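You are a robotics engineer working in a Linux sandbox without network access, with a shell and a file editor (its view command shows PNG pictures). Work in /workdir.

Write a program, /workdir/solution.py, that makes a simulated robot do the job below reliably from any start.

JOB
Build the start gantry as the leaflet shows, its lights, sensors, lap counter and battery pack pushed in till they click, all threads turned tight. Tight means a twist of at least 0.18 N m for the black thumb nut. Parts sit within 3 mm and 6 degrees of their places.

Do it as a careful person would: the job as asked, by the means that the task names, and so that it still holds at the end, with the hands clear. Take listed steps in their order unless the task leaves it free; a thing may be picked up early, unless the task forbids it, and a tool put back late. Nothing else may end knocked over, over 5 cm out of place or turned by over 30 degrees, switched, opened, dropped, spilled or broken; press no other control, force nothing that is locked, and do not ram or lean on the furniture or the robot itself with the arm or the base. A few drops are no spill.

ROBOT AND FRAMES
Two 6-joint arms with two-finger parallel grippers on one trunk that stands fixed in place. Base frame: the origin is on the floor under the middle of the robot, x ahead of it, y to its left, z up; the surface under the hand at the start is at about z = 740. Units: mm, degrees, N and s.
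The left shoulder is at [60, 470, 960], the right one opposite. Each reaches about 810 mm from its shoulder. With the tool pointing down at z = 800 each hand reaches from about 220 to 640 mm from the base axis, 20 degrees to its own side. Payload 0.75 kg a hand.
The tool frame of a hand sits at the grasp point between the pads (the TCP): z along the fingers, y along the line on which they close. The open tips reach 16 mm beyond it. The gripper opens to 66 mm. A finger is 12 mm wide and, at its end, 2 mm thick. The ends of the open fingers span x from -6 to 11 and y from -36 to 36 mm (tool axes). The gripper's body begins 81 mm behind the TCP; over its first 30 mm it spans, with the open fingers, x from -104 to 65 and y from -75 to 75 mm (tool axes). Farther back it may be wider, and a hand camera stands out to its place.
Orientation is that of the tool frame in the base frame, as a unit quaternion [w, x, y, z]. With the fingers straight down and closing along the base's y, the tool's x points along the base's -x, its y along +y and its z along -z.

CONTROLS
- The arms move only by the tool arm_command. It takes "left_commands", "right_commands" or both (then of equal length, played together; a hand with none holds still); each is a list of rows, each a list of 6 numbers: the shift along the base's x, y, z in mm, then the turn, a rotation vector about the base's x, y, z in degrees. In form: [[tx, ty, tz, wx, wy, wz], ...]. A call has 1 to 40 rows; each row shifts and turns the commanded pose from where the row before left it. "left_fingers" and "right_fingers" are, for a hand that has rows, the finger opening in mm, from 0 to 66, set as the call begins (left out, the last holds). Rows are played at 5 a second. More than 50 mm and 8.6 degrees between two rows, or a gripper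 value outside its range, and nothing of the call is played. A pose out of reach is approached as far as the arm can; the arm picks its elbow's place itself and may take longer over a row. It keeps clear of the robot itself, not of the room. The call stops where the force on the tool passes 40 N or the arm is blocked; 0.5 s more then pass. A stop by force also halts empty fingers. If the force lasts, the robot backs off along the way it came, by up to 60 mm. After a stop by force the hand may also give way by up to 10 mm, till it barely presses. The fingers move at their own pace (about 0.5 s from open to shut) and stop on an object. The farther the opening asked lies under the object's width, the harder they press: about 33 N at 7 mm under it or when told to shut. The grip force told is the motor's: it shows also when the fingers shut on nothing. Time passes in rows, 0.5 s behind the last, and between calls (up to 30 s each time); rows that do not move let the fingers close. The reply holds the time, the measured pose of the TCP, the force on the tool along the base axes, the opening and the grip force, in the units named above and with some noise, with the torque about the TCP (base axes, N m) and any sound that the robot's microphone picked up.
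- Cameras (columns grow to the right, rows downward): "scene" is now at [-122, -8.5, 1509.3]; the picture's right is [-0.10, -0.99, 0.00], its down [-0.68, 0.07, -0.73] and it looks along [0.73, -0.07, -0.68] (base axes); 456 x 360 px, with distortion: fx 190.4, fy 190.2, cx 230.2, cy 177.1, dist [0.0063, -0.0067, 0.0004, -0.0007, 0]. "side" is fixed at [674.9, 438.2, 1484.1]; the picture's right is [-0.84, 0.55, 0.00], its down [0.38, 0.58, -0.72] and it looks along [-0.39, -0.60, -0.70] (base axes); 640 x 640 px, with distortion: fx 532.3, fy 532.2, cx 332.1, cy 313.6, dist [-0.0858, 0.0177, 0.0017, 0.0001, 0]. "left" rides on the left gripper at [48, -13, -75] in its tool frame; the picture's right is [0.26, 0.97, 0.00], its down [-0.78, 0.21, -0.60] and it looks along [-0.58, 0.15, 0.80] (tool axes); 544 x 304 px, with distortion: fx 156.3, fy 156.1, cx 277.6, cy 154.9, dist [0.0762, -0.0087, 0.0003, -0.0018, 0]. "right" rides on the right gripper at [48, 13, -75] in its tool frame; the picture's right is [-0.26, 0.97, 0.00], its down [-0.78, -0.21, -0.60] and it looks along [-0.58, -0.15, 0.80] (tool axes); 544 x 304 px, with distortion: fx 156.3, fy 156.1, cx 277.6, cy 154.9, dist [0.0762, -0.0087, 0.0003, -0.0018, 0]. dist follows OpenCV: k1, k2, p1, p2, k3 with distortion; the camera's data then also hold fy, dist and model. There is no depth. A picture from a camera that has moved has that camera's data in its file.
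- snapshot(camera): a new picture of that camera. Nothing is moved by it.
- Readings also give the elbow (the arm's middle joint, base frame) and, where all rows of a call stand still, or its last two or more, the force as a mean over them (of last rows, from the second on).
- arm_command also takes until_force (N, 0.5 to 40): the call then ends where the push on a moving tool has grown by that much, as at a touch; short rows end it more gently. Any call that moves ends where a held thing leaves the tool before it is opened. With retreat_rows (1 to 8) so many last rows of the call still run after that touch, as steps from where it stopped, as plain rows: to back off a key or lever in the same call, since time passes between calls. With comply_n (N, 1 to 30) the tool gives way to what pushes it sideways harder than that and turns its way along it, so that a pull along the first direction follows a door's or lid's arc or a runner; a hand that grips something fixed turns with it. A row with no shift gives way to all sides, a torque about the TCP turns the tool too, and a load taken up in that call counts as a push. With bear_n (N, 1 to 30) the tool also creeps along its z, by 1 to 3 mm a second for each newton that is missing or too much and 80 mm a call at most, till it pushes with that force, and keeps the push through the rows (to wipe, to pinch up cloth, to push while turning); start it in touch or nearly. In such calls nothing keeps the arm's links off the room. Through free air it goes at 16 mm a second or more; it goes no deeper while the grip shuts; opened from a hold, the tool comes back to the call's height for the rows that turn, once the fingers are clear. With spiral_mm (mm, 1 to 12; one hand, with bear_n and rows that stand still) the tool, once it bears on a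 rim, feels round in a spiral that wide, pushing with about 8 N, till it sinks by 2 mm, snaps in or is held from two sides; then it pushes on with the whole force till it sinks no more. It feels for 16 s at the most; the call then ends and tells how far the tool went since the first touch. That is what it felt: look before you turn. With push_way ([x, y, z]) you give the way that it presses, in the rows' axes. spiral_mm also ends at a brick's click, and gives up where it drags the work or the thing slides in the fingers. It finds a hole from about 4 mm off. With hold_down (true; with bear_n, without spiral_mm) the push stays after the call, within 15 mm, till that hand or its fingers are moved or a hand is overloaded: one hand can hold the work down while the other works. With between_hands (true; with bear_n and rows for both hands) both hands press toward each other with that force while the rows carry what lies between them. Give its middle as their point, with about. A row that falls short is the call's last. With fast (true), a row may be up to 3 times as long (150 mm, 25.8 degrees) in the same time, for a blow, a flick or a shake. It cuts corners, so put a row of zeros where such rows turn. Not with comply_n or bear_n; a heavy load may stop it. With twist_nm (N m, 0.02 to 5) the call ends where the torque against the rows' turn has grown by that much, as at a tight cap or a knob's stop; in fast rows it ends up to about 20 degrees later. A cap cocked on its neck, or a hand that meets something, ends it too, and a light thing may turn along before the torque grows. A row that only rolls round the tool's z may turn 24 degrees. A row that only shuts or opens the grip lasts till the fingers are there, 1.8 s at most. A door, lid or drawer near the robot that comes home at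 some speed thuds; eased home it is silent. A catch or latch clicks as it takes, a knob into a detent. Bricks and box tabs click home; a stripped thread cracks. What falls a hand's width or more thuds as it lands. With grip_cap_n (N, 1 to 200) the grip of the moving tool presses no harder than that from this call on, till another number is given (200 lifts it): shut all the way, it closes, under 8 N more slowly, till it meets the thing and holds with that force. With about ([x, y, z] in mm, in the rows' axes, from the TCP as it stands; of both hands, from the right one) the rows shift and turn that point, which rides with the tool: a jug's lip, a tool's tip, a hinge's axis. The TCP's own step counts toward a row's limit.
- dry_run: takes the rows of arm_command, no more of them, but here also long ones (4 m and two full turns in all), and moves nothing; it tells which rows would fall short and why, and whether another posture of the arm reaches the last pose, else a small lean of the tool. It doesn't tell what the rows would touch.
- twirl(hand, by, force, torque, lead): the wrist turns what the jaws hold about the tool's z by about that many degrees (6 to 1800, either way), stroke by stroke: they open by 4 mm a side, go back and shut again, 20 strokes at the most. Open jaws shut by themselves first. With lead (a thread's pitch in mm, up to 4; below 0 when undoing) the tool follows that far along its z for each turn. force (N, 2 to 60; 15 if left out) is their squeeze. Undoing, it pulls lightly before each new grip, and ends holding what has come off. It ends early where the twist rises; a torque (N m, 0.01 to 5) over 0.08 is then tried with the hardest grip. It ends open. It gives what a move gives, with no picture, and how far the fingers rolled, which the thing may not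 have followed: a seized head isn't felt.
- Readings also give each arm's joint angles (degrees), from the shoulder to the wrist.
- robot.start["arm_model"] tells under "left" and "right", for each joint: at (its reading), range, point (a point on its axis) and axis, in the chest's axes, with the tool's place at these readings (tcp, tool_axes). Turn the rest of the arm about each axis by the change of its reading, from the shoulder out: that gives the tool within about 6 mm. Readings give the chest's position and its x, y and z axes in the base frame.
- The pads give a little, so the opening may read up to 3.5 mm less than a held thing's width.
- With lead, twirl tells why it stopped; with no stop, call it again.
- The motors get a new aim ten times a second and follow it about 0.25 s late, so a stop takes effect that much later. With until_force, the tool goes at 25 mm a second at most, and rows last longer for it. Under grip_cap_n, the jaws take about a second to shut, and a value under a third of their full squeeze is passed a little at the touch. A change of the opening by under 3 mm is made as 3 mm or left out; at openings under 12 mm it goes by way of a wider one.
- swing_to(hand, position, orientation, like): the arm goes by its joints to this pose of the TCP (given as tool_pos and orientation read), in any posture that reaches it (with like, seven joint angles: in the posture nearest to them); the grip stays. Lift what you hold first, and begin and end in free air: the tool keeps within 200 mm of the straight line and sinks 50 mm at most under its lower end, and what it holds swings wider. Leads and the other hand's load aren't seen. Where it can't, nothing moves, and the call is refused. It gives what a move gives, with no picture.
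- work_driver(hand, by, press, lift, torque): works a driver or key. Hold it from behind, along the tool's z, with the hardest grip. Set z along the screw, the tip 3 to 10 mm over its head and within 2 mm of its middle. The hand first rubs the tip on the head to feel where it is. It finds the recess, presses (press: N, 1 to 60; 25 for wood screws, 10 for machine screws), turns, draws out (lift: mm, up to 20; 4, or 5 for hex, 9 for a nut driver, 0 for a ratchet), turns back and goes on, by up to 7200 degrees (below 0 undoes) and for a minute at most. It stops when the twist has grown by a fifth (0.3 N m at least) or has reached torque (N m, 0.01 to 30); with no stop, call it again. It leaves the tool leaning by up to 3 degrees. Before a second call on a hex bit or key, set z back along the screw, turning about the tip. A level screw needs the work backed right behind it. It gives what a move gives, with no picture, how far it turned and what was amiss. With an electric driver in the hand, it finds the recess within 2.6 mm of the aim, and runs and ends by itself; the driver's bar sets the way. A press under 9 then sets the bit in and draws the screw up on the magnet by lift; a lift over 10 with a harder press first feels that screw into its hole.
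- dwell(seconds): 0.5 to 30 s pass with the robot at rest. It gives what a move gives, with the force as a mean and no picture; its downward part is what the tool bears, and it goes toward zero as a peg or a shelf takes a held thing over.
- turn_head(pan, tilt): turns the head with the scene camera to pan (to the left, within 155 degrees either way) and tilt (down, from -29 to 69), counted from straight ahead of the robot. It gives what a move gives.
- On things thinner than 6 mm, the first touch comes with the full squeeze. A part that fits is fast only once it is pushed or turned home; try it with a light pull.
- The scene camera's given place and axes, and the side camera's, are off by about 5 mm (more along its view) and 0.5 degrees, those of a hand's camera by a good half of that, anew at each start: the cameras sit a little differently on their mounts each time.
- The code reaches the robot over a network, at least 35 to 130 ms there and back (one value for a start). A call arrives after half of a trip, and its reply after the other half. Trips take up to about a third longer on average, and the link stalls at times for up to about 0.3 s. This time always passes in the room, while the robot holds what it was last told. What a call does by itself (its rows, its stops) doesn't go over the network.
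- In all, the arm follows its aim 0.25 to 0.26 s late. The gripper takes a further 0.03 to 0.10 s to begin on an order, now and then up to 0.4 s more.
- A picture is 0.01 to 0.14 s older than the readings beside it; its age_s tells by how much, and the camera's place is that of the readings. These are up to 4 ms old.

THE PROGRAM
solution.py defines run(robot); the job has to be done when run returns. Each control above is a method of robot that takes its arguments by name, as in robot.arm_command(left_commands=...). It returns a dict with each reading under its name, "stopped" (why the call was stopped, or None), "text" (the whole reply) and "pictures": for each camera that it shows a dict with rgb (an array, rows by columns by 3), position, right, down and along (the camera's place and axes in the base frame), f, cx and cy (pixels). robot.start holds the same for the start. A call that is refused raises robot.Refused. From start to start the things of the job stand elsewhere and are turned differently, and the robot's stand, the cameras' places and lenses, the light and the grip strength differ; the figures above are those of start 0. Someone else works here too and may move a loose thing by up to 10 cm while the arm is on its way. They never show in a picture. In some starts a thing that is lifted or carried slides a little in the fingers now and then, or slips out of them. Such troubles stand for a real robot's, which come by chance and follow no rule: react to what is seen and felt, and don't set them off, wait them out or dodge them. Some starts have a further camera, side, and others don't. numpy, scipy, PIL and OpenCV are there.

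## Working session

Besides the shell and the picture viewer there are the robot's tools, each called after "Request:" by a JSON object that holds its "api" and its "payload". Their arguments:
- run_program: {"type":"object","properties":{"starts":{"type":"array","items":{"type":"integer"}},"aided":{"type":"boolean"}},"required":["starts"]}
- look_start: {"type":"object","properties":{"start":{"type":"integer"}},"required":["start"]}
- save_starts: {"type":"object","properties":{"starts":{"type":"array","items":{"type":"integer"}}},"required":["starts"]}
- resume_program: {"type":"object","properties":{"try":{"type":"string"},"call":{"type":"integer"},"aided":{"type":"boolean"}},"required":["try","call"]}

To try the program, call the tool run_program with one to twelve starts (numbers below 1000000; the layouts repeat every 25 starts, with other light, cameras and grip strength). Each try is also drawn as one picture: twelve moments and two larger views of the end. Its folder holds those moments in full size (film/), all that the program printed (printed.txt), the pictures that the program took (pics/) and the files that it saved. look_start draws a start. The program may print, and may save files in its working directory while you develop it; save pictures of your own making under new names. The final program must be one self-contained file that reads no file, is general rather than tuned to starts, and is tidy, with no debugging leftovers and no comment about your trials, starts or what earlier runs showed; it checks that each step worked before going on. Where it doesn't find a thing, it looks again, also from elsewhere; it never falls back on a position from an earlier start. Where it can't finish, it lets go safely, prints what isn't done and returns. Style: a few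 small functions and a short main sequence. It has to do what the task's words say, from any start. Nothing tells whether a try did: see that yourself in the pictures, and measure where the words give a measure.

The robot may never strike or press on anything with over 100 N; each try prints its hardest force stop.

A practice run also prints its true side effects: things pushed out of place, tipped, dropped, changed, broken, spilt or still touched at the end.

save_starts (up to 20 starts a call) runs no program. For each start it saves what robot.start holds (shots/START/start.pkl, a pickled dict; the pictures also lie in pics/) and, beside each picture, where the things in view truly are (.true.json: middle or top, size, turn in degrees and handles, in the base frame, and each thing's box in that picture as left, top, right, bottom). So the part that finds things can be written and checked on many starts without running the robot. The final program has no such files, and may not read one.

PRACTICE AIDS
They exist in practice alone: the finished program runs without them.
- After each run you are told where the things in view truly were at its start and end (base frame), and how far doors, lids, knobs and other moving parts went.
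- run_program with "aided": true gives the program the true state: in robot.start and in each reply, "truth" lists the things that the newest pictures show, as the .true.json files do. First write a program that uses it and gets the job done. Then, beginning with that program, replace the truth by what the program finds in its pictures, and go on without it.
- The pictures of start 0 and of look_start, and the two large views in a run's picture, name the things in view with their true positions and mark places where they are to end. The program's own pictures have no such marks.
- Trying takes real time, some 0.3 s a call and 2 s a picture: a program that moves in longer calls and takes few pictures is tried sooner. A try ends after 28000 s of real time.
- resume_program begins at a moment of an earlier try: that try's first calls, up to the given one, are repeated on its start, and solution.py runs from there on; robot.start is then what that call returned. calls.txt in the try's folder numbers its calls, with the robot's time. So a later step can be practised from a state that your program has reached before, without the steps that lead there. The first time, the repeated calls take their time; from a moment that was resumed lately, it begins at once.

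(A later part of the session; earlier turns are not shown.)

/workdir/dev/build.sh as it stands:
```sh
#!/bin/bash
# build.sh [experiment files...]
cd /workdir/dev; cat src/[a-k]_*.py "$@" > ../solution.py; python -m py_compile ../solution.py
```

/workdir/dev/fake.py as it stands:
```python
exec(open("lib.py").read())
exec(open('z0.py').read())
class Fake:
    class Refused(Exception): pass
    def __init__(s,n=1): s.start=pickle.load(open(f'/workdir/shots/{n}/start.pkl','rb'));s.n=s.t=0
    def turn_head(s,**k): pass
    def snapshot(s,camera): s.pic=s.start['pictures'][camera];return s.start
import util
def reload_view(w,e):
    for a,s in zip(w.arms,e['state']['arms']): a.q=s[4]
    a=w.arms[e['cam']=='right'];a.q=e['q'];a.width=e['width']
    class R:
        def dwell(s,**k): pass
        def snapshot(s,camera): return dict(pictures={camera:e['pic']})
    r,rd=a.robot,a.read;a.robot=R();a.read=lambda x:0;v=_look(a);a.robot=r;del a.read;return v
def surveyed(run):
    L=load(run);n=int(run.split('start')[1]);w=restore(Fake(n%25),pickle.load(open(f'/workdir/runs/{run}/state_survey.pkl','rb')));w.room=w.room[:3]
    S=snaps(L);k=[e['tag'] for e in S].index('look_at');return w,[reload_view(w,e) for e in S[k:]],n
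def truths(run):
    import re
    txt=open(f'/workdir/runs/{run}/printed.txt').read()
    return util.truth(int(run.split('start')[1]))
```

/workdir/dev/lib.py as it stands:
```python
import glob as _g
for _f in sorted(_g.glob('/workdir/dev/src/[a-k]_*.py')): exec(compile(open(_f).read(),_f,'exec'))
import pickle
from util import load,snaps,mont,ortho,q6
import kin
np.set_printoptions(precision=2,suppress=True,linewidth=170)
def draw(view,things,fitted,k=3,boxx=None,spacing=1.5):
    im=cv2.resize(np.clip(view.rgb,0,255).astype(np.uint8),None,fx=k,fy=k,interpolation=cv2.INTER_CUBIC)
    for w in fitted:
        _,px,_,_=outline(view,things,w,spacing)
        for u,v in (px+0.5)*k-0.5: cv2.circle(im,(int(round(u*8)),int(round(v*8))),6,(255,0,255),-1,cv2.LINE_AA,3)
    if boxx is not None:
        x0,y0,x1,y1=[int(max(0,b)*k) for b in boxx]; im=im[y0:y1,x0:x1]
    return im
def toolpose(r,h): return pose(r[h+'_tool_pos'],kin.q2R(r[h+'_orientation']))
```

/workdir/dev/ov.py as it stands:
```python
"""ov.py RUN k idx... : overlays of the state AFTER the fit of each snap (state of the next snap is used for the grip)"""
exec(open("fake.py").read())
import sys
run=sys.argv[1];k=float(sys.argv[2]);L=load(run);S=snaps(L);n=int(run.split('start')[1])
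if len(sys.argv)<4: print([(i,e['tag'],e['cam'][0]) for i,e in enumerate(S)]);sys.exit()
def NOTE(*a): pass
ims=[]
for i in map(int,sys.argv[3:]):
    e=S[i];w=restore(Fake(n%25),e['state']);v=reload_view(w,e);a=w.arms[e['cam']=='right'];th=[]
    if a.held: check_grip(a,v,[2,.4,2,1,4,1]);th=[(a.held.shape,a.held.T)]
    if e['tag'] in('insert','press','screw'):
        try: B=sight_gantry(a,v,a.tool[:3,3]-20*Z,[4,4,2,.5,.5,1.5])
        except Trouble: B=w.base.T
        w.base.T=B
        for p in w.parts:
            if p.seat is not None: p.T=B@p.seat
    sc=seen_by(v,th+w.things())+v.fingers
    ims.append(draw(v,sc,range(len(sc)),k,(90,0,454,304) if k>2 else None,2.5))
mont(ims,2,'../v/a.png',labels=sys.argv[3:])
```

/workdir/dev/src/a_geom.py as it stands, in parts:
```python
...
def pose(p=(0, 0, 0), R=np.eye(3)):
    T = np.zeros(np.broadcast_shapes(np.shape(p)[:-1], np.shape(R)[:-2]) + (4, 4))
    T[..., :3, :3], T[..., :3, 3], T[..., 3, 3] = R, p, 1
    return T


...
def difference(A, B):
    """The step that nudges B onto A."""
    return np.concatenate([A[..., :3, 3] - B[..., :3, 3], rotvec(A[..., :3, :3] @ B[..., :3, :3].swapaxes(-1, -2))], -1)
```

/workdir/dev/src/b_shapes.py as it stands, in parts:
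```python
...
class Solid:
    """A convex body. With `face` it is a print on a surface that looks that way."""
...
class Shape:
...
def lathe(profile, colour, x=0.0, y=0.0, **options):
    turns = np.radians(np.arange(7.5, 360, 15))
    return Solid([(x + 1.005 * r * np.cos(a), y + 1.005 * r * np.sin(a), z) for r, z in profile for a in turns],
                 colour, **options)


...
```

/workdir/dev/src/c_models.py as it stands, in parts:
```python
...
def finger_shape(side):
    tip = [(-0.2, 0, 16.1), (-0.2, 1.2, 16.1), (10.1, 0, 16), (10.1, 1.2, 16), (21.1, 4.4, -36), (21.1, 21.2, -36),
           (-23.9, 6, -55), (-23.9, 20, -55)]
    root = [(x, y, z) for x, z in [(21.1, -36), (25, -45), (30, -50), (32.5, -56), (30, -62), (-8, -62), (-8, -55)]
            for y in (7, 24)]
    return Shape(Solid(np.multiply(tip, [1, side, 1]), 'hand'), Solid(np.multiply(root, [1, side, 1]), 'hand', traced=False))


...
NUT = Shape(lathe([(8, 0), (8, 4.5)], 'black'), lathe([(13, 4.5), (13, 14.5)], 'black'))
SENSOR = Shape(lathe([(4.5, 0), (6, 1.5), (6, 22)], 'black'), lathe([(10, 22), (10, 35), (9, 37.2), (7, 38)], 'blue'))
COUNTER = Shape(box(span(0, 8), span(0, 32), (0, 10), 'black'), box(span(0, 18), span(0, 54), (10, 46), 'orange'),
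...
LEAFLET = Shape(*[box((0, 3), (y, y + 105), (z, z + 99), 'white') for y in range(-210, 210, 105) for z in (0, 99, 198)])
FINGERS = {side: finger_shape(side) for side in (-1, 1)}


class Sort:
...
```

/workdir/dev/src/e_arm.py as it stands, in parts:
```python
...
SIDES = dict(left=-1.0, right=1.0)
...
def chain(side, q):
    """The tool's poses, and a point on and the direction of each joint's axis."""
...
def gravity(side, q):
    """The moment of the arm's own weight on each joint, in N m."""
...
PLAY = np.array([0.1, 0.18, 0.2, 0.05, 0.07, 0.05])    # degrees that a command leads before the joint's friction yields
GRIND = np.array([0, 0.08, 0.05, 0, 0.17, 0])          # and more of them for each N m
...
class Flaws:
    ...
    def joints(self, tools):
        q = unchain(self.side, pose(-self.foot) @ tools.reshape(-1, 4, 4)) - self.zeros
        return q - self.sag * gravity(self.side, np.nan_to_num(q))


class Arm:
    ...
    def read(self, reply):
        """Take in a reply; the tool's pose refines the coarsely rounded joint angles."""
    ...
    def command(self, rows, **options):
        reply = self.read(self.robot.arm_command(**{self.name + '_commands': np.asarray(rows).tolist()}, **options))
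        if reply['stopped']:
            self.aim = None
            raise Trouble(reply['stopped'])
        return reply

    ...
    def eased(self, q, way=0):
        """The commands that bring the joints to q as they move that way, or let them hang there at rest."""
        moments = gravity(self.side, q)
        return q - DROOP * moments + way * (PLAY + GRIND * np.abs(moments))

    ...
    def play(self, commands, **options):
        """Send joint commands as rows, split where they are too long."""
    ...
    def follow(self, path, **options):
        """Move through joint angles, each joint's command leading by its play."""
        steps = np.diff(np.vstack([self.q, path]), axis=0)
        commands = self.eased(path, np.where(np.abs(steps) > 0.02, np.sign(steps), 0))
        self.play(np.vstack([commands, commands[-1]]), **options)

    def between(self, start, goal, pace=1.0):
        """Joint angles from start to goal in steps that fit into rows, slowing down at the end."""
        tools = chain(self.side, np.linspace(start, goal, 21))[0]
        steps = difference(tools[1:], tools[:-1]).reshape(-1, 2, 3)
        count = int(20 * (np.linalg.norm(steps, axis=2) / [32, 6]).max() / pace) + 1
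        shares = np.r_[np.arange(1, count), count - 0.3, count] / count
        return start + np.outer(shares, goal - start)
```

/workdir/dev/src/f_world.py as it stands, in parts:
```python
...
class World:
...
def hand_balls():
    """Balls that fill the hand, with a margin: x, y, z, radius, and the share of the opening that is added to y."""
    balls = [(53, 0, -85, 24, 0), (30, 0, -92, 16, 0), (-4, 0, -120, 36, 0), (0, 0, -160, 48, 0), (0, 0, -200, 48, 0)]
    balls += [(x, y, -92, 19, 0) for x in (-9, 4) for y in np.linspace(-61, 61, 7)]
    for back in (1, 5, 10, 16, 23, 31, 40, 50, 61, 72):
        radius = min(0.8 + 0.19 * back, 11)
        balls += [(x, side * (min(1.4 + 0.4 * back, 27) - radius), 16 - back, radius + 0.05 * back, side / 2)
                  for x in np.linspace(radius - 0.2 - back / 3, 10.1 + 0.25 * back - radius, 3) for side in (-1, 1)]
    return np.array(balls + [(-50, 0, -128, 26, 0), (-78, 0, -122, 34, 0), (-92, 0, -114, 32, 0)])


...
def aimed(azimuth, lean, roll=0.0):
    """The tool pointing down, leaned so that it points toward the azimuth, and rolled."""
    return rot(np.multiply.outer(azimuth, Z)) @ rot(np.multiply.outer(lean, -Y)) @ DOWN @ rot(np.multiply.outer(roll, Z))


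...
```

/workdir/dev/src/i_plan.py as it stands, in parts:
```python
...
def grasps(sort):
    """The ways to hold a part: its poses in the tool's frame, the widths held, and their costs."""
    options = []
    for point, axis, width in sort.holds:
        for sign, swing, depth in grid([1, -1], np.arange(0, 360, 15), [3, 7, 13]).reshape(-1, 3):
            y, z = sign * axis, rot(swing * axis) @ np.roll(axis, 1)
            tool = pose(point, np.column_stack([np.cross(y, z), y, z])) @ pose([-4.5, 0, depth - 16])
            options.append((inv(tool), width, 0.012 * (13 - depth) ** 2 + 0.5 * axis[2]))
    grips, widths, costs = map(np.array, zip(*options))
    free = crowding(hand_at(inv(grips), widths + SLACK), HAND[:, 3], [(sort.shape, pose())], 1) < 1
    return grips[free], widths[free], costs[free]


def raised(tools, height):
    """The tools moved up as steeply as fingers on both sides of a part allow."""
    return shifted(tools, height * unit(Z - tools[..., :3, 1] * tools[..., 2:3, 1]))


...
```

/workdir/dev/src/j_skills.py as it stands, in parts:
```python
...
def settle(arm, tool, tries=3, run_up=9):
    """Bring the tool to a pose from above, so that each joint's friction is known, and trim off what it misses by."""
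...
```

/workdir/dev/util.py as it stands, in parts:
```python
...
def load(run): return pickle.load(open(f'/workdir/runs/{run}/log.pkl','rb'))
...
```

```bash
cd /workdir/dev; cat t43.py t40.py; python ov.py 020_start104 2; ls ../runs/020_start104 ../runs/020_start104/film
```

```text
exec(open("fake.py").read())
import sys
L=load(sys.argv[1]);a,b=int(sys.argv[2]),int(sys.argv[3])
for e in L:
    if e['kind']=='cmd' and a<=e['call']<=b and e['aim'] is not None:
        s=SIDES[e['arm']];qc=unchain(s,e['aim'][None])[0];g=gravity(s,e['q'][None])[0]
        print(e['call'],e['n'],'moved',(e['q']-e['q0']).round(2),'lead',(qc-e['q']+DROOP*g).round(2),'tcp',(chain(s,e['q'])[0][0][:3,3]-chain(s,e['q0'])[0][0][:3,3]).round(1))
    elif e['kind']=='snap' and 'last' in dir() and a<=last<=b: print('snap',(e['q']-lq).round(2))
    if e['kind']=='cmd': last=e['call'];lq=e['q']
print(PLAY+GRIND*np.abs(g))
exec(open("fake.py").read())
import sys
SEATS=[(POSTS,(25,150,6)),(POSTS,(25,-150,6)),(BEAMS,(25,0,86)),(NUTS,(25,150,108)),(NUTS,(25,-150,108)),(SENSORS,(25,85,82)),(SENSORS,(25,-85,82)),(LAMPS[0],(25,40,91)),(LAMPS[1],(25,0,91)),(LAMPS[2],(25,-40,91)),(COUNTERS,(-33,137,8)),(BATTERIES,(-33,-148,8))]
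for run in sys.argv[1:]:
    n=int(run);w=restore(Fake(n%25),pickle.load(open(f'/workdir/runs/019_start{run}/state_found.pkl','rb')));w.room=w.room[:3];out=[];t0=time.process_time()
    for p in w.parts:
        if p.T is None: p.T=pose([600,300,0]);p.seat=0
    for sort,seat in SEATS:
        goal=w.base.T@pose(seat);loose=[p for p in w.parts if p.sort is sort and p.seat is None]
        if not loose: continue
        t=time.process_time();R=[(plan(w,p,goal),p) for p in loose];(c,a,g,wd,tg),p=min(R,key=lambda r:r[0][0]);s='%s %.1f:'%(sort.name[:4],c)
        for k in range(4):
            if not np.isfinite(c): break
            def lean(T):
                tools=T@sort.spins@inv(g);e=effort(a,tools,wd+SLACK,w.obstacles(p));return '%.0f(%.1f)'%(angle(-tools[e.argmin()][:3,2],Z),e.min())
            s+=' %s%d %s>%s'%(a.name[0],wd,lean(p.T),lean(goal if tg is None else tg))
            if tg is None: break
            s+='@%d,%d%s'%(*apply(tg,sort.shape.middle)[:2],'xyz'[np.abs(tg[2,:3]).argmax()]+'-+'[int(tg[2,np.abs(tg[2,:3]).argmax()]>0)]);p.T=tg;c,a,g,wd,tg=plan(w,p,goal)
        p.T,p.seat=goal,pose(seat);out.append(s)
    print(run,'cpu %.0f'%(time.process_time()-t0),w.base.T[:2,3].round(),' | '.join(out))
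[(0, 'calibrate', 'l'), (1, 'calibrate', 'l'), (2, 'calibrate', 'l'), (3, 'calibrate', 'l'), (4, 'calibrate', 'l'), (5, 'calibrate', 'l'), (6, 'calibrate', 'r'), (7, 'calibrate', 'r'), (8, 'calibrate', 'r'), (9, 'calibrate', 'r'), (10, 'calibrate', 'r'), (11, 'calibrate', 'r'), (12, 'look_at', 'l'), (13, 'look_at', 'l'), (14, 'look_at', 'l'), (15, 'look_at', 'l'), (16, 'look_at', 'l'), (17, 'look_at', 'l'), (18, 'look_at', 'l'), (19, 'look_at', 'l'), (20, 'look_at', 'l'), (21, 'look_at', 'r'), (22, 'look_at', 'r'), (23, 'look_at', 'r'), (24, 'look_at', 'r'), (25, 'look_at', 'r'), (26, 'look_at', 'r'), (27, 'pick', 'l'), (28, 'insert', 'l'), (29, 'insert', 'l'), (30, 'insert', 'l'), (31, 'insert', 'l'), (32, 'pick', 'l'), (33, 'set_down', 'l'), (34, 'pick', 'r'), (35, 'insert', 'r'), (36, 'insert', 'r'), (37, 'pick', 'r'), (38, 'insert', 'r'), (39, 'insert', 'r'), (40, 'insert', 'r'), (41, 'insert', 'r'), (42, 'pick', 'r'), (43, 'insert', 'r'), (44, 'insert', 'r'), (45, 'insert', 'r'), (46, 'insert', 'r'), (47, 'insert', 'r'), (48, 'insert', 'r'), (49, 'press', 'r')]
../runs/020_start104:
calls.txt
film
film.png
log.pkl
pics
printed.txt
solution.py
state_beam.pkl
state_found.pkl

../runs/020_start104/film:
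00_0s.png
01_22s.png
02_54s.png
03_83s.png
04_116s.png
05_145s.png
06_176s.png
07_237s.png
08_294s.png
09_371s.png
10_459s.png
11_564s.png
```

```bash
cd /workdir/dev; python ov.py 020_start104 2 29 39 44 49; python t43.py 020_start104 104 128
```

```text
106 1 moved [ 0.04  0.07 -0.07  0.24 -0.01 -0.19] lead [-0.18  0.82 -0.37 -0.03 -0.11  0.13] tcp [-0.4 -1.1 -0.1]
107 2 moved [-0.25  0.79  0.78  0.49 -1.39 -0.22] lead [-0.32  0.91  0.31  0.23 -0.18 -0.22] tcp [  0.1   1.8 -10.6]
108 9 moved [ 0.01  1.14  0.52  0.28 -1.69 -0.58] lead [-0.24  0.86  0.33  0.23 -0.06 -0.15] tcp [  0.2  -0.3 -12.4]
109 9 moved [-0.24 -0.06  0.1   0.32  0.2  -0.21] lead [-0.23  0.98  0.19  0.08 -0.23 -0.04] tcp [-0.   1.5  0.1]
110 11 moved [-0.02  2.32  0.69  0.49 -2.99 -0.82] lead [-0.21  1.    0.27  0.19 -0.22 -0.25] tcp [  0.5   0.  -23.6]
111 5 moved [-0.06  0.    0.06  0.21 -0.1  -0.11] lead [-0.15  0.99  0.21 -0.02 -0.12 -0.14] tcp [ 0.1  0.  -0.2]
112 7 moved [ 0.07 -4.06 -1.6  -1.18  5.58  1.71] lead [-0.07 -0.91 -0.59  0.03  0.26  0.28] tcp [-0.5  0.4 42.9]
113 40 moved [   8.07   -0.06   -4.51  -13.8     3.86 -126.78] lead [ 0.19 -0.66 -0.31 -0.43  0.33  0.38] tcp [-16.3 -32.6  19.2]
114 39 moved [   7.57   -0.44   -4.06  -13.52    4.35 -116.4 ] lead [ 0.18 -0.89 -0.36 -0.02 -0.25 -0.09] tcp [-13.9 -28.7  30.2]
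115 4 moved [ 0.03  2.2   3.57 -0.69 -6.19  1.51] lead [ 0.05  0.71  0.47 -0.09 -0.68  0.16] tcp [ -0.3  -0.9 -37.3]
snap [ 0.    0.02  0.02  0.   -0.    0.  ]
118 9 moved [-0.15  1.17  1.7   0.21 -3.3  -0.09] lead [-0.08  0.95  0.13 -0.02 -0.18 -0.  ] tcp [ -0.7  -0.3 -18.9]
119 9 moved [-0.02  0.4  -0.51 -0.1   0.4  -0.29] lead [-0.13  0.69  0.41  0.11 -0.67  0.23] tcp [ 0.9  0.  -1.2]
120 9 moved [-0.11 -0.47  0.42  0.56 -0.71  0.05] lead [-0.07  0.97  0.18 -0.36 -0.31  0.35] tcp [-0.1 -1.2  2.2]
snap [-0.    0.03  0.   -0.02  0.01  0.  ]
123 9 moved [ 0.    0.16 -0.18 -0.35  0.42  0.04] lead [-0.09  0.74  0.41  0.03 -0.81  0.26] tcp [ 0.5  1.3 -0.5]
124 9 moved [ 0.   -0.2   0.2   0.02 -0.62  0.09] lead [-0.06  0.91  0.28 -0.03 -0.47  0.26] tcp [ 0.6 -1.3  1.1]
125 9 moved [-0.    0.19 -0.26 -0.4   0.38  0.49] lead [-0.04  0.85  0.46  0.33 -0.62 -0.23] tcp [ 0.9  1.  -0.3]
snap [ 0.02  0.01  0.06 -0.03 -0.04 -0.03]
128 9 moved [ 0.09  0.15 -0.42 -0.1   0.47  0.01] lead [-0.01  0.79  0.72  0.13 -0.93  0.15] tcp [ 0.1 -0.6  0.7]
[0.1  0.82 0.36 0.05 0.08 0.05]
```

View /workdir/v/a.png

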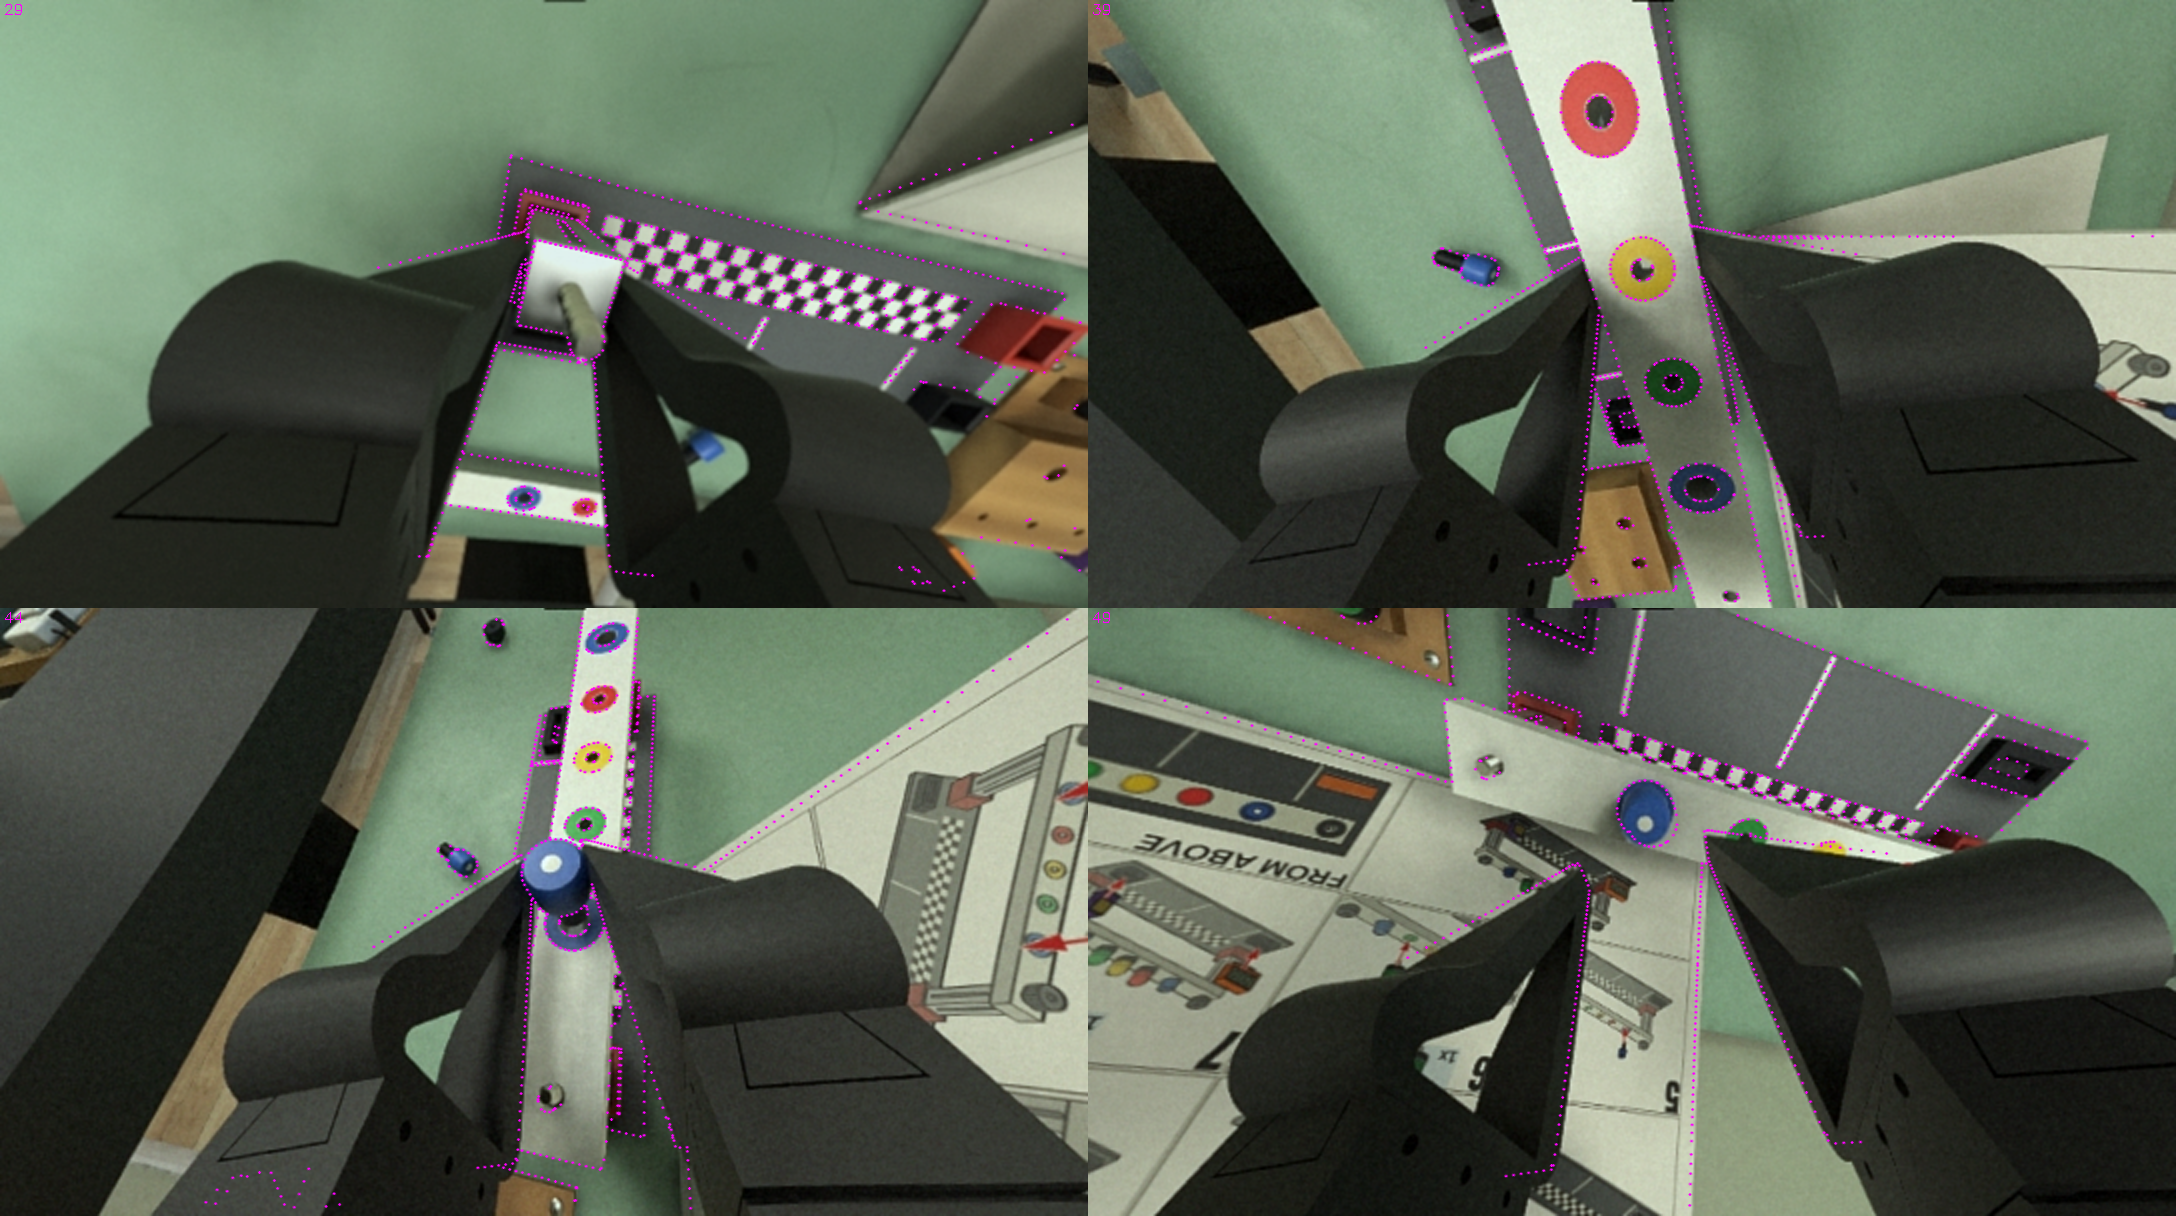

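```bash
cd /workdir/dev; cat > t44.py <<'E'
exec(open("fake.py").read())
import glob
rows=[]
for r in sorted(glob.glob('../runs/0[12]*_start*/log.pkl')):
    run=r.split('/')[2]
    if run[:3] not in('019','020'): continue
    L=load(run);prev={}
    for e in L:
        if e['kind']=='cmd' and e['aim'] is not None:
            p=prev.get(e['arm'])
            if p is not None and np.abs(p['aim']-e['aim']).max()<1e-9:
                s=SIDES[e['arm']]
                d=difference(chain(s,e['q'])[0][0],chain(s,e['q0'])[0][0])
                print(run,e['n'],(e['q']-e['q0']).round(2),d.round(2))
            prev[e['arm']]=e
E
python t44.py | head -50; grep -n "arm_command" ../runs/020_start104/calls.txt | sed -n 60,64p | cut -c1-400
```

```text
020_start104 1 [-0.13 -0.33  0.41 -0.09  0.14 -0.  ] [-2.45  0.95 -0.95  0.11  0.21  0.12]
020_start104 1 [ 0.04  0.07 -0.07  0.24 -0.01 -0.19] [-0.38 -1.07 -0.14 -0.18  0.08 -0.13]
020_start104 5 [-0.06  0.    0.06  0.21 -0.1  -0.11] [ 0.13  0.01 -0.16 -0.16  0.04  0.08]
020_start104 4 [ 0.    0.07  0.03  0.   -0.07  0.01] [-0.14  0.05 -0.83  0.02  0.03 -0.01]
020_start104 1 [ 0.01 -0.47  0.03 -0.29 -0.41  0.11] [ 1.87 -1.35  4.76 -0.52 -0.71 -0.11]
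020_start104 1 [-0.03 -0.01  0.18  0.2  -0.01 -0.11] [-0.94  0.09 -0.8  -0.08  0.2   0.  ]
020_start104 5 [-0.08 -0.03  0.16  0.28 -0.43 -0.08] [ 0.69 -0.11 -0.14 -0.29 -0.2   0.22]
020_start104 4 [ 0.01  0.12  0.   -0.09 -0.01 -0.01] [ 0.09  0.31 -0.99  0.14 -0.03 -0.07]
020_start104 1 [-0.07 -0.44  0.25  0.12 -0.12  0.6 ] [-1.01  0.16  0.36  0.09 -0.33 -0.69]
020_start104 1 [ 0.    0.01  0.72 -0.06 -0.69 -0.01] [-0.6  -1.08 -3.71 -0.07  0.02  0.2 ]
020_start104 5 [-0.03  0.06 -0.05  0.12  0.01 -0.48] [ 0.01  0.03 -0.37 -0.1   0.09  0.38]
020_start104 4 [-0.11  0.03  0.02 -0.02 -0.21 -0.02] [ 0.79 -0.38 -0.27  0.1  -0.1  -0.03]
020_start104 1 [-0.   -0.01  0.01 -0.22 -0.21  0.18] [ 0.84  0.08  0.26  0.04 -0.26 -0.02]
020_start104 1 [ 0.01  0.03  0.02  0.11 -0.01 -0.07] [-0.36 -0.01 -0.28  0.    0.08  0.  ]
020_start104 5 [-0.14 -0.    0.1   0.81 -0.21 -1.3 ] [-0.06  0.28 -0.1   0.32  0.14  0.51]
020_start104 4 [-0.01  1.2   1.    0.05 -0.84  0.2 ] [ -3.38  -3.18 -16.87  -0.9    1.08  -0.36]
020_start104 1 [-0.   -0.1  -0.04 -0.06  0.05  0.01] [ 0.26 -0.05  1.12  0.01 -0.1   0.01]
020_start104 1 [-0.17 -0.02  0.03  0.08 -0.2  -0.43] [ 0.14 -0.5  -0.24  0.13  0.12  0.23]
020_start104 5 [-0.04  0.03 -0.03  0.2  -0.18 -0.1 ] [ 0.11  0.43 -0.49  0.23 -0.01 -0.06]
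020_start104 4 [ 0.06  0.17  0.03  0.6   0.   -0.41] [ 0.1   1.39 -0.12  0.49 -0.01 -0.12]
020_start104 1 [-0.01 -0.04 -0.01 -0.25  0.02  0.23] [-0.21 -0.51 -0.15 -0.23  0.08  0.04]
020_start104 3 [ 0.02 -0.02  0.07 -0.01 -0.21  0.01] [ 0.27  0.36 -0.22  0.09 -0.13  0.02]
124:124 247.6 s arm_command
125:125 249.9 s arm_command
128:128 253.7 s arm_command
129:129 256.1 s arm_command
130:130 258.4 s arm_command
```

```bash
cd /workdir/dev; cat > z3.py <<'E'
def main(robot):
    w=World(robot);a=w.arms[1];out={}
    def rec(k): out.setdefault(k,[]).append((robot.t,a.q.copy()))
    for lean in (0,60):
        tool=pose([440,-200,930],aimed(35,lean,20));q=a.flaws.joints(tool)[0]
        a.follow(a.between(a.q,q));out['q',lean]=q
        a.play(a.eased(q[None]))
        for i in range(14): a.command(np.zeros((1,6)));rec(('z1',lean))
        for i in range(3): a.read(robot.dwell(seconds=2));rec(('dw',lean))
        for i in range(8): a.command(np.zeros((10,6)));rec(('z10',lean))
        for i in range(8):
            settle(a,tool,1);rec(('settle',lean))
        for i in range(8):
            band=PLAY+GRIND*np.abs(gravity(a.side,q[None]))[0]
            amp=np.repeat([2,-1.6,1.25,-0.95,0.7,-0.45,0.2,0],2)
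            a.play(a.eased(q[None])+np.outer(amp,band+0.15));rec(('degauss',lean))
        for i in range(8):
            path=a.flaws.joints(raised(tool,np.outer([1.3,1.3,1.3,0.6,0],[9])));way=np.sign(path[-1]-path[0])
            a.play(a.eased(path,np.outer([-1,-1,-1,1,1],way)));rec(('quick',lean))
    pickle.dump(out,open('out.pkl','wb'))
E
./build.sh z0.py z3.py
```

```text
(no output)
```

Request:
{"api": "run_program", "payload": {"starts": [104], "aided": true}}

```text
start 104: the program ran to its end; ended at 220 s after 104 calls; force stops 0; side effects: none; picture: runs/021_start104/film.png
truly, at the start (base frame, mm): gantry beam middle [260.0, -31.0, 748.0], turned -94.0 degrees; gantry post middle [486.0, 139.0, 793.0], turned -89.0 degrees; gantry post middle [540.0, 220.0, 793.0], turned -67.0 degrees; black thumb nut middle [300.0, 253.0, 747.0], turned 134.0 degrees; black thumb nut middle [528.0, 293.0, 747.0], turned -153.0 degrees; lane sensor middle [325.0, -61.0, 750.0], turned 147.0 degrees; lane sensor middle [418.0, -504.0, 750.0], turned -74.0 degrees; red start light middle [263.0, -508.0, 752.0], turned -170.0 degrees; yellow start light middle [456.0, -438.0, 752.0], turned -43.0 degrees; green start light middle [427.0, -305.0, 766.0], turned 27.0 degrees; lap counter middle [244.0, -326.0, 749.0], turned 57.0 degrees; battery pack middle [294.0, -466.0, 749.0], turned -89.0 degrees; start line base middle [435.0, -65.0, 753.0], turned -90.0 degrees; leaflet middle [604.0, -294.0, 873.0], turned -89.0 degrees
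truly, at the end (base frame, mm): gantry beam middle [260.0, -31.0, 748.0], turned -94.0 degrees; gantry post middle [486.0, 139.0, 793.0], turned -89.0 degrees; gantry post middle [540.0, 220.0, 793.0], turned -67.0 degrees; black thumb nut middle [300.0, 253.0, 747.0], turned 134.0 degrees; black thumb nut middle [528.0, 293.0, 747.0], turned -153.0 degrees; lane sensor middle [325.0, -61.0, 750.0], turned 147.0 degrees; lane sensor middle [418.0, -504.0, 750.0], turned -74.0 degrees; red start light middle [263.0, -508.0, 752.0], turned -170.0 degrees; yellow start light middle [456.0, -438.0, 752.0], turned -43.0 degrees; green start light middle [427.0, -305.0, 766.0], turned 27.0 degrees; lap counter middle [244.0, -326.0, 749.0], turned 57.0 degrees; battery pack middle [294.0, -466.0, 749.0], turned -89.0 degrees; leaflet middle [604.0, -294.0, 873.0], turned -89.0 degrees; start line base middle [435.0, -65.0, 753.0], turned -90.0 degrees
```

```bash
cd /workdir/dev; cat > t45.py <<'E'
exec(open("fake.py").read())
o=pickle.load(open('../runs/021_start104/out.pkl','rb'))
for k,v in o.items():
    if k[0]=='q': q0=v;print('q',v,PLAY+GRIND*np.abs(gravity(1,v[None])));continue
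    Q=np.array([q for t,q in v]);d=difference(chain(1,Q)[0],chain(1,q0)[0][0])
    print(k,'dt %.1f'%np.diff([t for t,q in v]).mean(),'mean',(Q-q0).mean(0),'sd',Q.std(0),'| tcp mean',d.mean(0),'sd',d.std(0))
    if k[0] in('z1','z10') and k[1]==0: print(np.c_[Q-q0,d])
E
python t45.py
```

```text
q [35.39 24.11 81.3   0.   74.59 20.39] [[0.1  0.73 0.37 0.05 0.08 0.05]]
('z1', 0) dt 0.8 mean [-0.06  0.02 -0.12 -0.1   0.08  0.02] sd [0.01 0.05 0.06 0.01 0.03 0.  ] | tcp mean [ 0.68 -0.48  0.43 -0.07 -0.07 -0.05] sd [0.13 0.1  0.12 0.02 0.02 0.  ]
[[-0.06  0.08 -0.2  -0.1   0.11  0.02  0.94 -0.32  0.4  -0.07 -0.07 -0.05]
 [-0.05  0.07 -0.2  -0.1   0.11  0.02  0.86 -0.31  0.4  -0.07 -0.06 -0.04]
 [-0.06  0.08 -0.19 -0.1   0.11  0.02  0.86 -0.4   0.31 -0.09 -0.05 -0.05]
 [-0.05  0.07 -0.18 -0.1   0.12  0.02  0.78 -0.39  0.31 -0.09 -0.04 -0.04]
 [-0.05  0.05 -0.14 -0.1   0.09  0.02  0.72 -0.43  0.29 -0.08 -0.06 -0.04]
 [-0.05  0.05 -0.13 -0.1   0.1   0.02  0.64 -0.43  0.29 -0.08 -0.05 -0.04]
 [-0.05  0.02 -0.11 -0.1   0.08  0.02  0.61 -0.45  0.34 -0.08 -0.06 -0.04]
 [-0.05  0.01 -0.1  -0.1   0.09  0.02  0.54 -0.53  0.43 -0.08 -0.05 -0.04]
 [-0.05  0.01 -0.1  -0.1   0.09  0.02  0.54 -0.53  0.43 -0.08 -0.05 -0.04]
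 [-0.05  0.01 -0.1  -0.1   0.09  0.02  0.54 -0.53  0.43 -0.08 -0.05 -0.04]
 [-0.06 -0.03 -0.07 -0.11  0.05  0.01  0.67 -0.59  0.58 -0.05 -0.1  -0.05]
 [-0.06 -0.03 -0.07 -0.11  0.05  0.01  0.67 -0.59  0.58 -0.05 -0.1  -0.05]
 [-0.06 -0.05 -0.03 -0.11  0.02  0.01  0.61 -0.63  0.56 -0.05 -0.11 -0.05]
 [-0.07 -0.07 -0.02 -0.08  0.02  0.01  0.54 -0.6   0.66 -0.02 -0.1  -0.06]]
('dw', 0) dt 2.6 mean [-0.06 -0.09 -0.01 -0.08  0.01  0.01] sd [0.01 0.02 0.01 0.01 0.   0.  ] | tcp mean [ 0.45 -0.6   0.79 -0.02 -0.11 -0.05] sd [0.06 0.02 0.1  0.01 0.01 0.01]
('z10', 0) dt 2.6 mean [-0.03 -0.21  0.08 -0.07 -0.02  0.02] sd [0.01 0.04 0.03 0.03 0.02 0.  ] | tcp mean [ 0.1  -0.53  1.27  0.03 -0.16 -0.03] sd [0.12 0.06 0.19 0.04 0.02 0.01]
[[-0.04 -0.13  0.01 -0.09  0.03  0.02  0.31 -0.56  0.99 -0.02 -0.13 -0.04]
 [-0.04 -0.16  0.05 -0.11 -0.02  0.02  0.29 -0.58  1.08 -0.01 -0.17 -0.03]
 [-0.02 -0.2   0.09 -0.1  -0.02  0.03  0.1  -0.59  1.14 -0.01 -0.16 -0.02]
 [-0.02 -0.21  0.1  -0.1  -0.01  0.03  0.02 -0.59  1.23 -0.01 -0.16 -0.02]
 [-0.04 -0.22  0.09 -0.04 -0.01  0.02  0.01 -0.56  1.32  0.04 -0.13 -0.04]
 [-0.03 -0.23  0.08 -0.04 -0.01  0.02  0.   -0.48  1.41  0.05 -0.14 -0.04]
 [-0.03 -0.25  0.11 -0.04 -0.06  0.02  0.04 -0.45  1.47  0.08 -0.18 -0.04]
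 [-0.03 -0.26  0.11 -0.04 -0.05  0.02  0.04 -0.45  1.56  0.09 -0.19 -0.04]]
('settle', 0) dt 2.4 mean [-0.03 -0.25  0.25 -0.04 -0.03  0.02] sd [0.02 0.08 0.14 0.04 0.1  0.01] | tcp mean [-0.61 -0.86  0.73 -0.02 -0.05 -0.03] sd [0.38 0.2  0.28 0.04 0.05 0.02]
('degauss', 0) dt 3.8 mean [ 0.03 -0.25  0.33 -0.04 -0.15 -0.04] sd [0.06 0.12 0.1  0.07 0.09 0.11] | tcp mean [-0.85 -0.47  0.39  0.   -0.08  0.08] sd [0.31 0.54 0.6  0.09 0.08 0.06]
('quick', 0) dt 1.6 mean [ 0.03 -0.37  0.42 -0.03 -0.24  0.01] sd [0.01 0.08 0.14 0.03 0.16 0.02] | tcp mean [-0.94 -0.49  0.87  0.08 -0.17  0.03] sd [0.3  0.15 0.42 0.06 0.11 0.02]
q [  35.63    6.15  131.58 -178.22   17.74 -161.39] [[0.1  0.55 0.34 0.05 0.16 0.05]]
('z1', 60) dt 0.8 mean [ 0.59 -0.15  0.11  2.71  0.08 -2.32] sd [0.01 0.01 0.   0.   0.01 0.  ] | tcp mean [-1.49  1.27  0.67 -0.11 -0.18 -0.25] sd [0.02 0.05 0.12 0.01 0.02 0.01]
('dw', 60) dt 2.5 mean [ 0.59 -0.18  0.1   2.73  0.08 -2.3 ] sd [0.   0.01 0.01 0.   0.   0.  ] | tcp mean [-1.43  1.28  0.99 -0.05 -0.2  -0.28] sd [0.04 0.   0.07 0.01 0.01 0.  ]
('z10', 60) dt 2.6 mean [ 0.58 -0.25  0.1   2.69  0.06 -2.32] sd [0.01 0.02 0.01 0.04 0.   0.01] | tcp mean [-1.42  1.25  1.45 -0.06 -0.26 -0.26] sd [0.02 0.05 0.13 0.01 0.03 0.02]
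('settle', 60) dt 2.4 mean [ 0.55 -0.07 -0.03  2.67 -0.1  -2.36] sd [0.04 0.06 0.09 0.37 0.17 0.29] | tcp mean [-1.01  1.32  0.36 -0.22 -0.11 -0.24] sd [0.4  0.28 0.36 0.09 0.05 0.13]
('degauss', 60) dt 3.8 mean [ 0.7   0.06 -0.08  2.95  0.06 -2.6 ] sd [0.08 0.09 0.06 0.46 0.17 0.43] | tcp mean [-1.19  2.31  0.06 -0.2  -0.18 -0.19] sd [0.64 0.56 0.84 0.14 0.17 0.15]
('quick', 60) dt 1.6 mean [ 0.61 -0.12 -0.1   2.63 -0.14 -2.38] sd [0.07 0.1  0.06 0.28 0.14 0.34] | tcp mean [-1.05  2.01  1.13 -0.2  -0.2  -0.13] sd [0.27 0.38 0.44 0.13 0.03 0.05]
```

```bash
cd /workdir/dev; sed -i "s/in('z1','z10') and k\[1\]==0/in('settle','quick')/" t45.py; python t45.py | grep -A8 -E "settle|quick"
```

```text
('settle', 0) dt 2.4 mean [-0.03 -0.25  0.25 -0.04 -0.03  0.02] sd [0.02 0.08 0.14 0.04 0.1  0.01] | tcp mean [-0.61 -0.86  0.73 -0.02 -0.05 -0.03] sd [0.38 0.2  0.28 0.04 0.05 0.02]
[[-0.05 -0.13  0.1  -0.01  0.03  0.01 -0.2  -0.65  0.58 -0.01 -0.01 -0.06]
 [-0.04 -0.22  0.11 -0.03  0.02  0.01 -0.19 -0.65  1.2   0.03 -0.08 -0.05]
 [-0.02 -0.36  0.49 -0.02 -0.18  0.02 -1.16 -1.07  0.47  0.02 -0.05 -0.03]
 [-0.04 -0.15  0.06 -0.04  0.12  0.02 -0.24 -0.7   0.96 -0.04 -0.01 -0.04]
 [-0.04 -0.25  0.3  -0.02 -0.16  0.02 -0.39 -0.76  0.56  0.05 -0.11 -0.05]
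 [-0.01 -0.32  0.39 -0.11 -0.09  0.03 -0.89 -1.2   0.6  -0.08 -0.08 -0.01]
 [-0.01 -0.22  0.28 -0.   -0.01  0.02 -0.91 -0.8   0.41 -0.03  0.04 -0.03]
 [ 0.   -0.33  0.31 -0.11  0.02  0.03 -0.95 -1.09  1.1  -0.08 -0.06  0.  ]]
--
('quick', 0) dt 1.6 mean [ 0.03 -0.37  0.42 -0.03 -0.24  0.01] sd [0.01 0.08 0.14 0.03 0.16 0.02] | tcp mean [-0.94 -0.49  0.87  0.08 -0.17  0.03] sd [0.3  0.15 0.42 0.06 0.11 0.02]
[[ 0.03 -0.51  0.63 -0.02 -0.39 -0.   -1.33 -0.67  0.93  0.14 -0.22  0.04]
 [ 0.03 -0.39  0.48 -0.02 -0.23  0.03 -1.2  -0.64  0.74  0.07 -0.12  0.  ]
 [ 0.03 -0.44  0.62 -0.02 -0.48 -0.   -1.04 -0.47  0.49  0.16 -0.26  0.04]
 [ 0.03 -0.32  0.33  0.   -0.18 -0.01 -0.83 -0.26  0.92  0.1  -0.14  0.04]
 [ 0.03 -0.27  0.43 -0.02 -0.2  -0.01 -1.16 -0.59  0.05  0.01 -0.04  0.04]
 [ 0.01 -0.28  0.2  -0.01  0.1  -0.01 -1.01 -0.6   1.23 -0.02  0.01  0.03]
 [ 0.04 -0.42  0.38 -0.08 -0.3   0.   -0.49 -0.32  1.5   0.13 -0.32  0.06]
 [ 0.04 -0.32  0.3  -0.09 -0.21  0.04 -0.45 -0.33  1.12  0.06 -0.24  0.02]]
--
('settle', 60) dt 2.4 mean [ 0.55 -0.07 -0.03  2.67 -0.1  -2.36] sd [0.04 0.06 0.09 0.37 0.17 0.29] | tcp mean [-1.01  1.32  0.36 -0.22 -0.11 -0.24] sd [0.4  0.28 0.36 0.09 0.05 0.13]
[[ 0.57 -0.11  0.04  2.73 -0.04 -2.39 -1.31  1.2   0.35 -0.2  -0.12 -0.25]
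 [ 0.48 -0.07  0.05  2.32 -0.05 -2.   -1.16  0.93 -0.01 -0.17 -0.05 -0.24]
 [ 0.59 -0.15  0.    2.75 -0.22 -2.58 -1.48  1.36  0.43 -0.37 -0.13 -0.14]
 [ 0.53 -0.04  0.03  2.33 -0.05 -2.1  -1.32  1.34 -0.09 -0.24 -0.09 -0.14]
 [ 0.59 -0.06 -0.07  3.55 -0.03 -2.98 -0.44  0.99  0.71 -0.12 -0.14 -0.54]
 [ 0.54 -0.1  -0.04  2.45 -0.14 -2.29 -1.11  1.46  0.56 -0.29 -0.16 -0.12]
 [ 0.59  0.08 -0.02  2.51  0.2  -2.13 -0.96  1.89 -0.03 -0.08 -0.18 -0.21]
 [ 0.5  -0.1  -0.24  2.72 -0.44 -2.41 -0.31  1.35  0.97 -0.27 -0.03 -0.28]]
--
('quick', 60) dt 1.6 mean [ 0.61 -0.12 -0.1   2.63 -0.14 -2.38] sd [0.07 0.1  0.06 0.28 0.14 0.34] | tcp mean [-1.05  2.01  1.13 -0.2  -0.2  -0.13] sd [0.27 0.38 0.44 0.13 0.03 0.05]
[[ 0.64 -0.01 -0.06  2.63  0.06 -2.2  -1.12  2.13  0.55 -0.06 -0.16 -0.21]
 [ 0.53 -0.05 -0.13  2.43 -0.13 -2.2  -0.67  1.7   0.8  -0.2  -0.17 -0.16]
 [ 0.5  -0.16 -0.02  2.12 -0.01 -1.81 -0.99  1.56  1.32 -0.03 -0.19 -0.16]
 [ 0.63 -0.14 -0.18  2.93 -0.34 -2.81 -0.92  1.91  1.11 -0.41 -0.2  -0.11]
 [ 0.6  -0.13 -0.08  2.82 -0.16 -2.6  -1.    1.66  1.   -0.27 -0.21 -0.18]
 [ 0.69  0.   -0.16  2.62 -0.05 -2.31 -1.1   2.76  0.75 -0.15 -0.19 -0.09]
 [ 0.7  -0.34 -0.06  3.03 -0.35 -2.89 -1.67  1.99  2.01 -0.35 -0.26 -0.08]
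 [ 0.62 -0.13 -0.16  2.43 -0.16 -2.19 -0.96  2.36  1.51 -0.15 -0.23 -0.08]]
```

```bash
cd /workdir/dev; cp -r src src_old1; python - <<'E'
import re
def sub(f,a,b,n=1):
    s=open('src/'+f).read();assert a in s,(f,a);open('src/'+f,'w').write(s.replace(a,b) if n==0 else s.replace(a,b,n))
sub('c_models.py',"""    return Shape(Solid(np.multiply(tip, [1, side, 1]), 'hand'), Solid(np.multiply(root, [1, side, 1]), 'hand', traced=False))""",
"""    return Shape(Solid(np.multiply(tip, [1, side, 1]), 'hand'), Solid(np.multiply(root, [1, side, 1]), 'hand', traced=False))""")
sub('c_models.py',"""    tip = [(-0.2, 0, 16.1), (-0.2, 1.2, 16.1), (10.1, 0, 16), (10.1, 1.2, 16), (21.1, 4.4, -36), (21.1, 21.2, -36),
           (-23.9, 6, -55), (-23.9, 20, -55)]
    root = [(x, y, z) for x, z in [(21.1, -36), (25, -45), (30, -50), (32.5, -56), (30, -62), (-8, -62), (-8, -55)]""",
"""    tip = [(-2.2, 0, 16.5), (-2.2, 1.2, 16.5), (8.1, 0, 16.5), (8.1, 1.2, 16.5), (19.1, 4.4, -35.5), (19.1, 21.2, -35.5),
           (-25.9, 6, -54.5), (-25.9, 20, -54.5)]
    root = [(x, y, z) for x, z in [(19.1, -35.5), (23, -44.5), (28, -49.5), (30.5, -56), (28, -62), (-10, -62), (-10, -55)]""")
sub('c_models.py',"""lathe([(10, 22), (10, 35), (9, 37.2), (7, 38)], 'blue'))""","""lathe([(10, 22), (10, 35), (9, 37.2), (7, 38)], 'blue'),
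               lathe([(3.5, 38.3)], 'white', face=Z))""")
sub('c_models.py',"""FINGERS = {side: finger_shape(side) for side in (-1, 1)}
""","""FINGERS = {side: finger_shape(side) for side in (-1, 1)}
TIPS = np.array([2.8, 0, 16.5])  # between the ends of the fingers, in the tool's frame
""")
sub('f_world.py',"""radius), 16 - back, radius + 0.05 * back, side / 2)
                  for x in np.linspace(radius - 0.2 - back / 3, 10.1 + 0.25 * back - radius, 3)""","""radius), TIPS[2] - back, radius + 0.05 * back, side / 2)
                  for x in np.linspace(radius - 2.2 - back / 3, 8.1 + 0.25 * back - radius, 3)""")
sub('i_plan.py',"pose([-4.5, 0, depth - 16])","pose(depth * Z - TIPS)")
E
sed -n '/^class Arm/,$p' src/e_arm.py | head -5; python ov.py 020_start104 4 44 48
```

```text
class Arm:
    """One arm. `aim` is its commanded pose where that is known, `grip` the pose of the held part in the tool's frame."""

    def __init__(self, world, name):
        self.world, self.robot, self.name, self.side = world, world.robot, name, SIDES[name]
```

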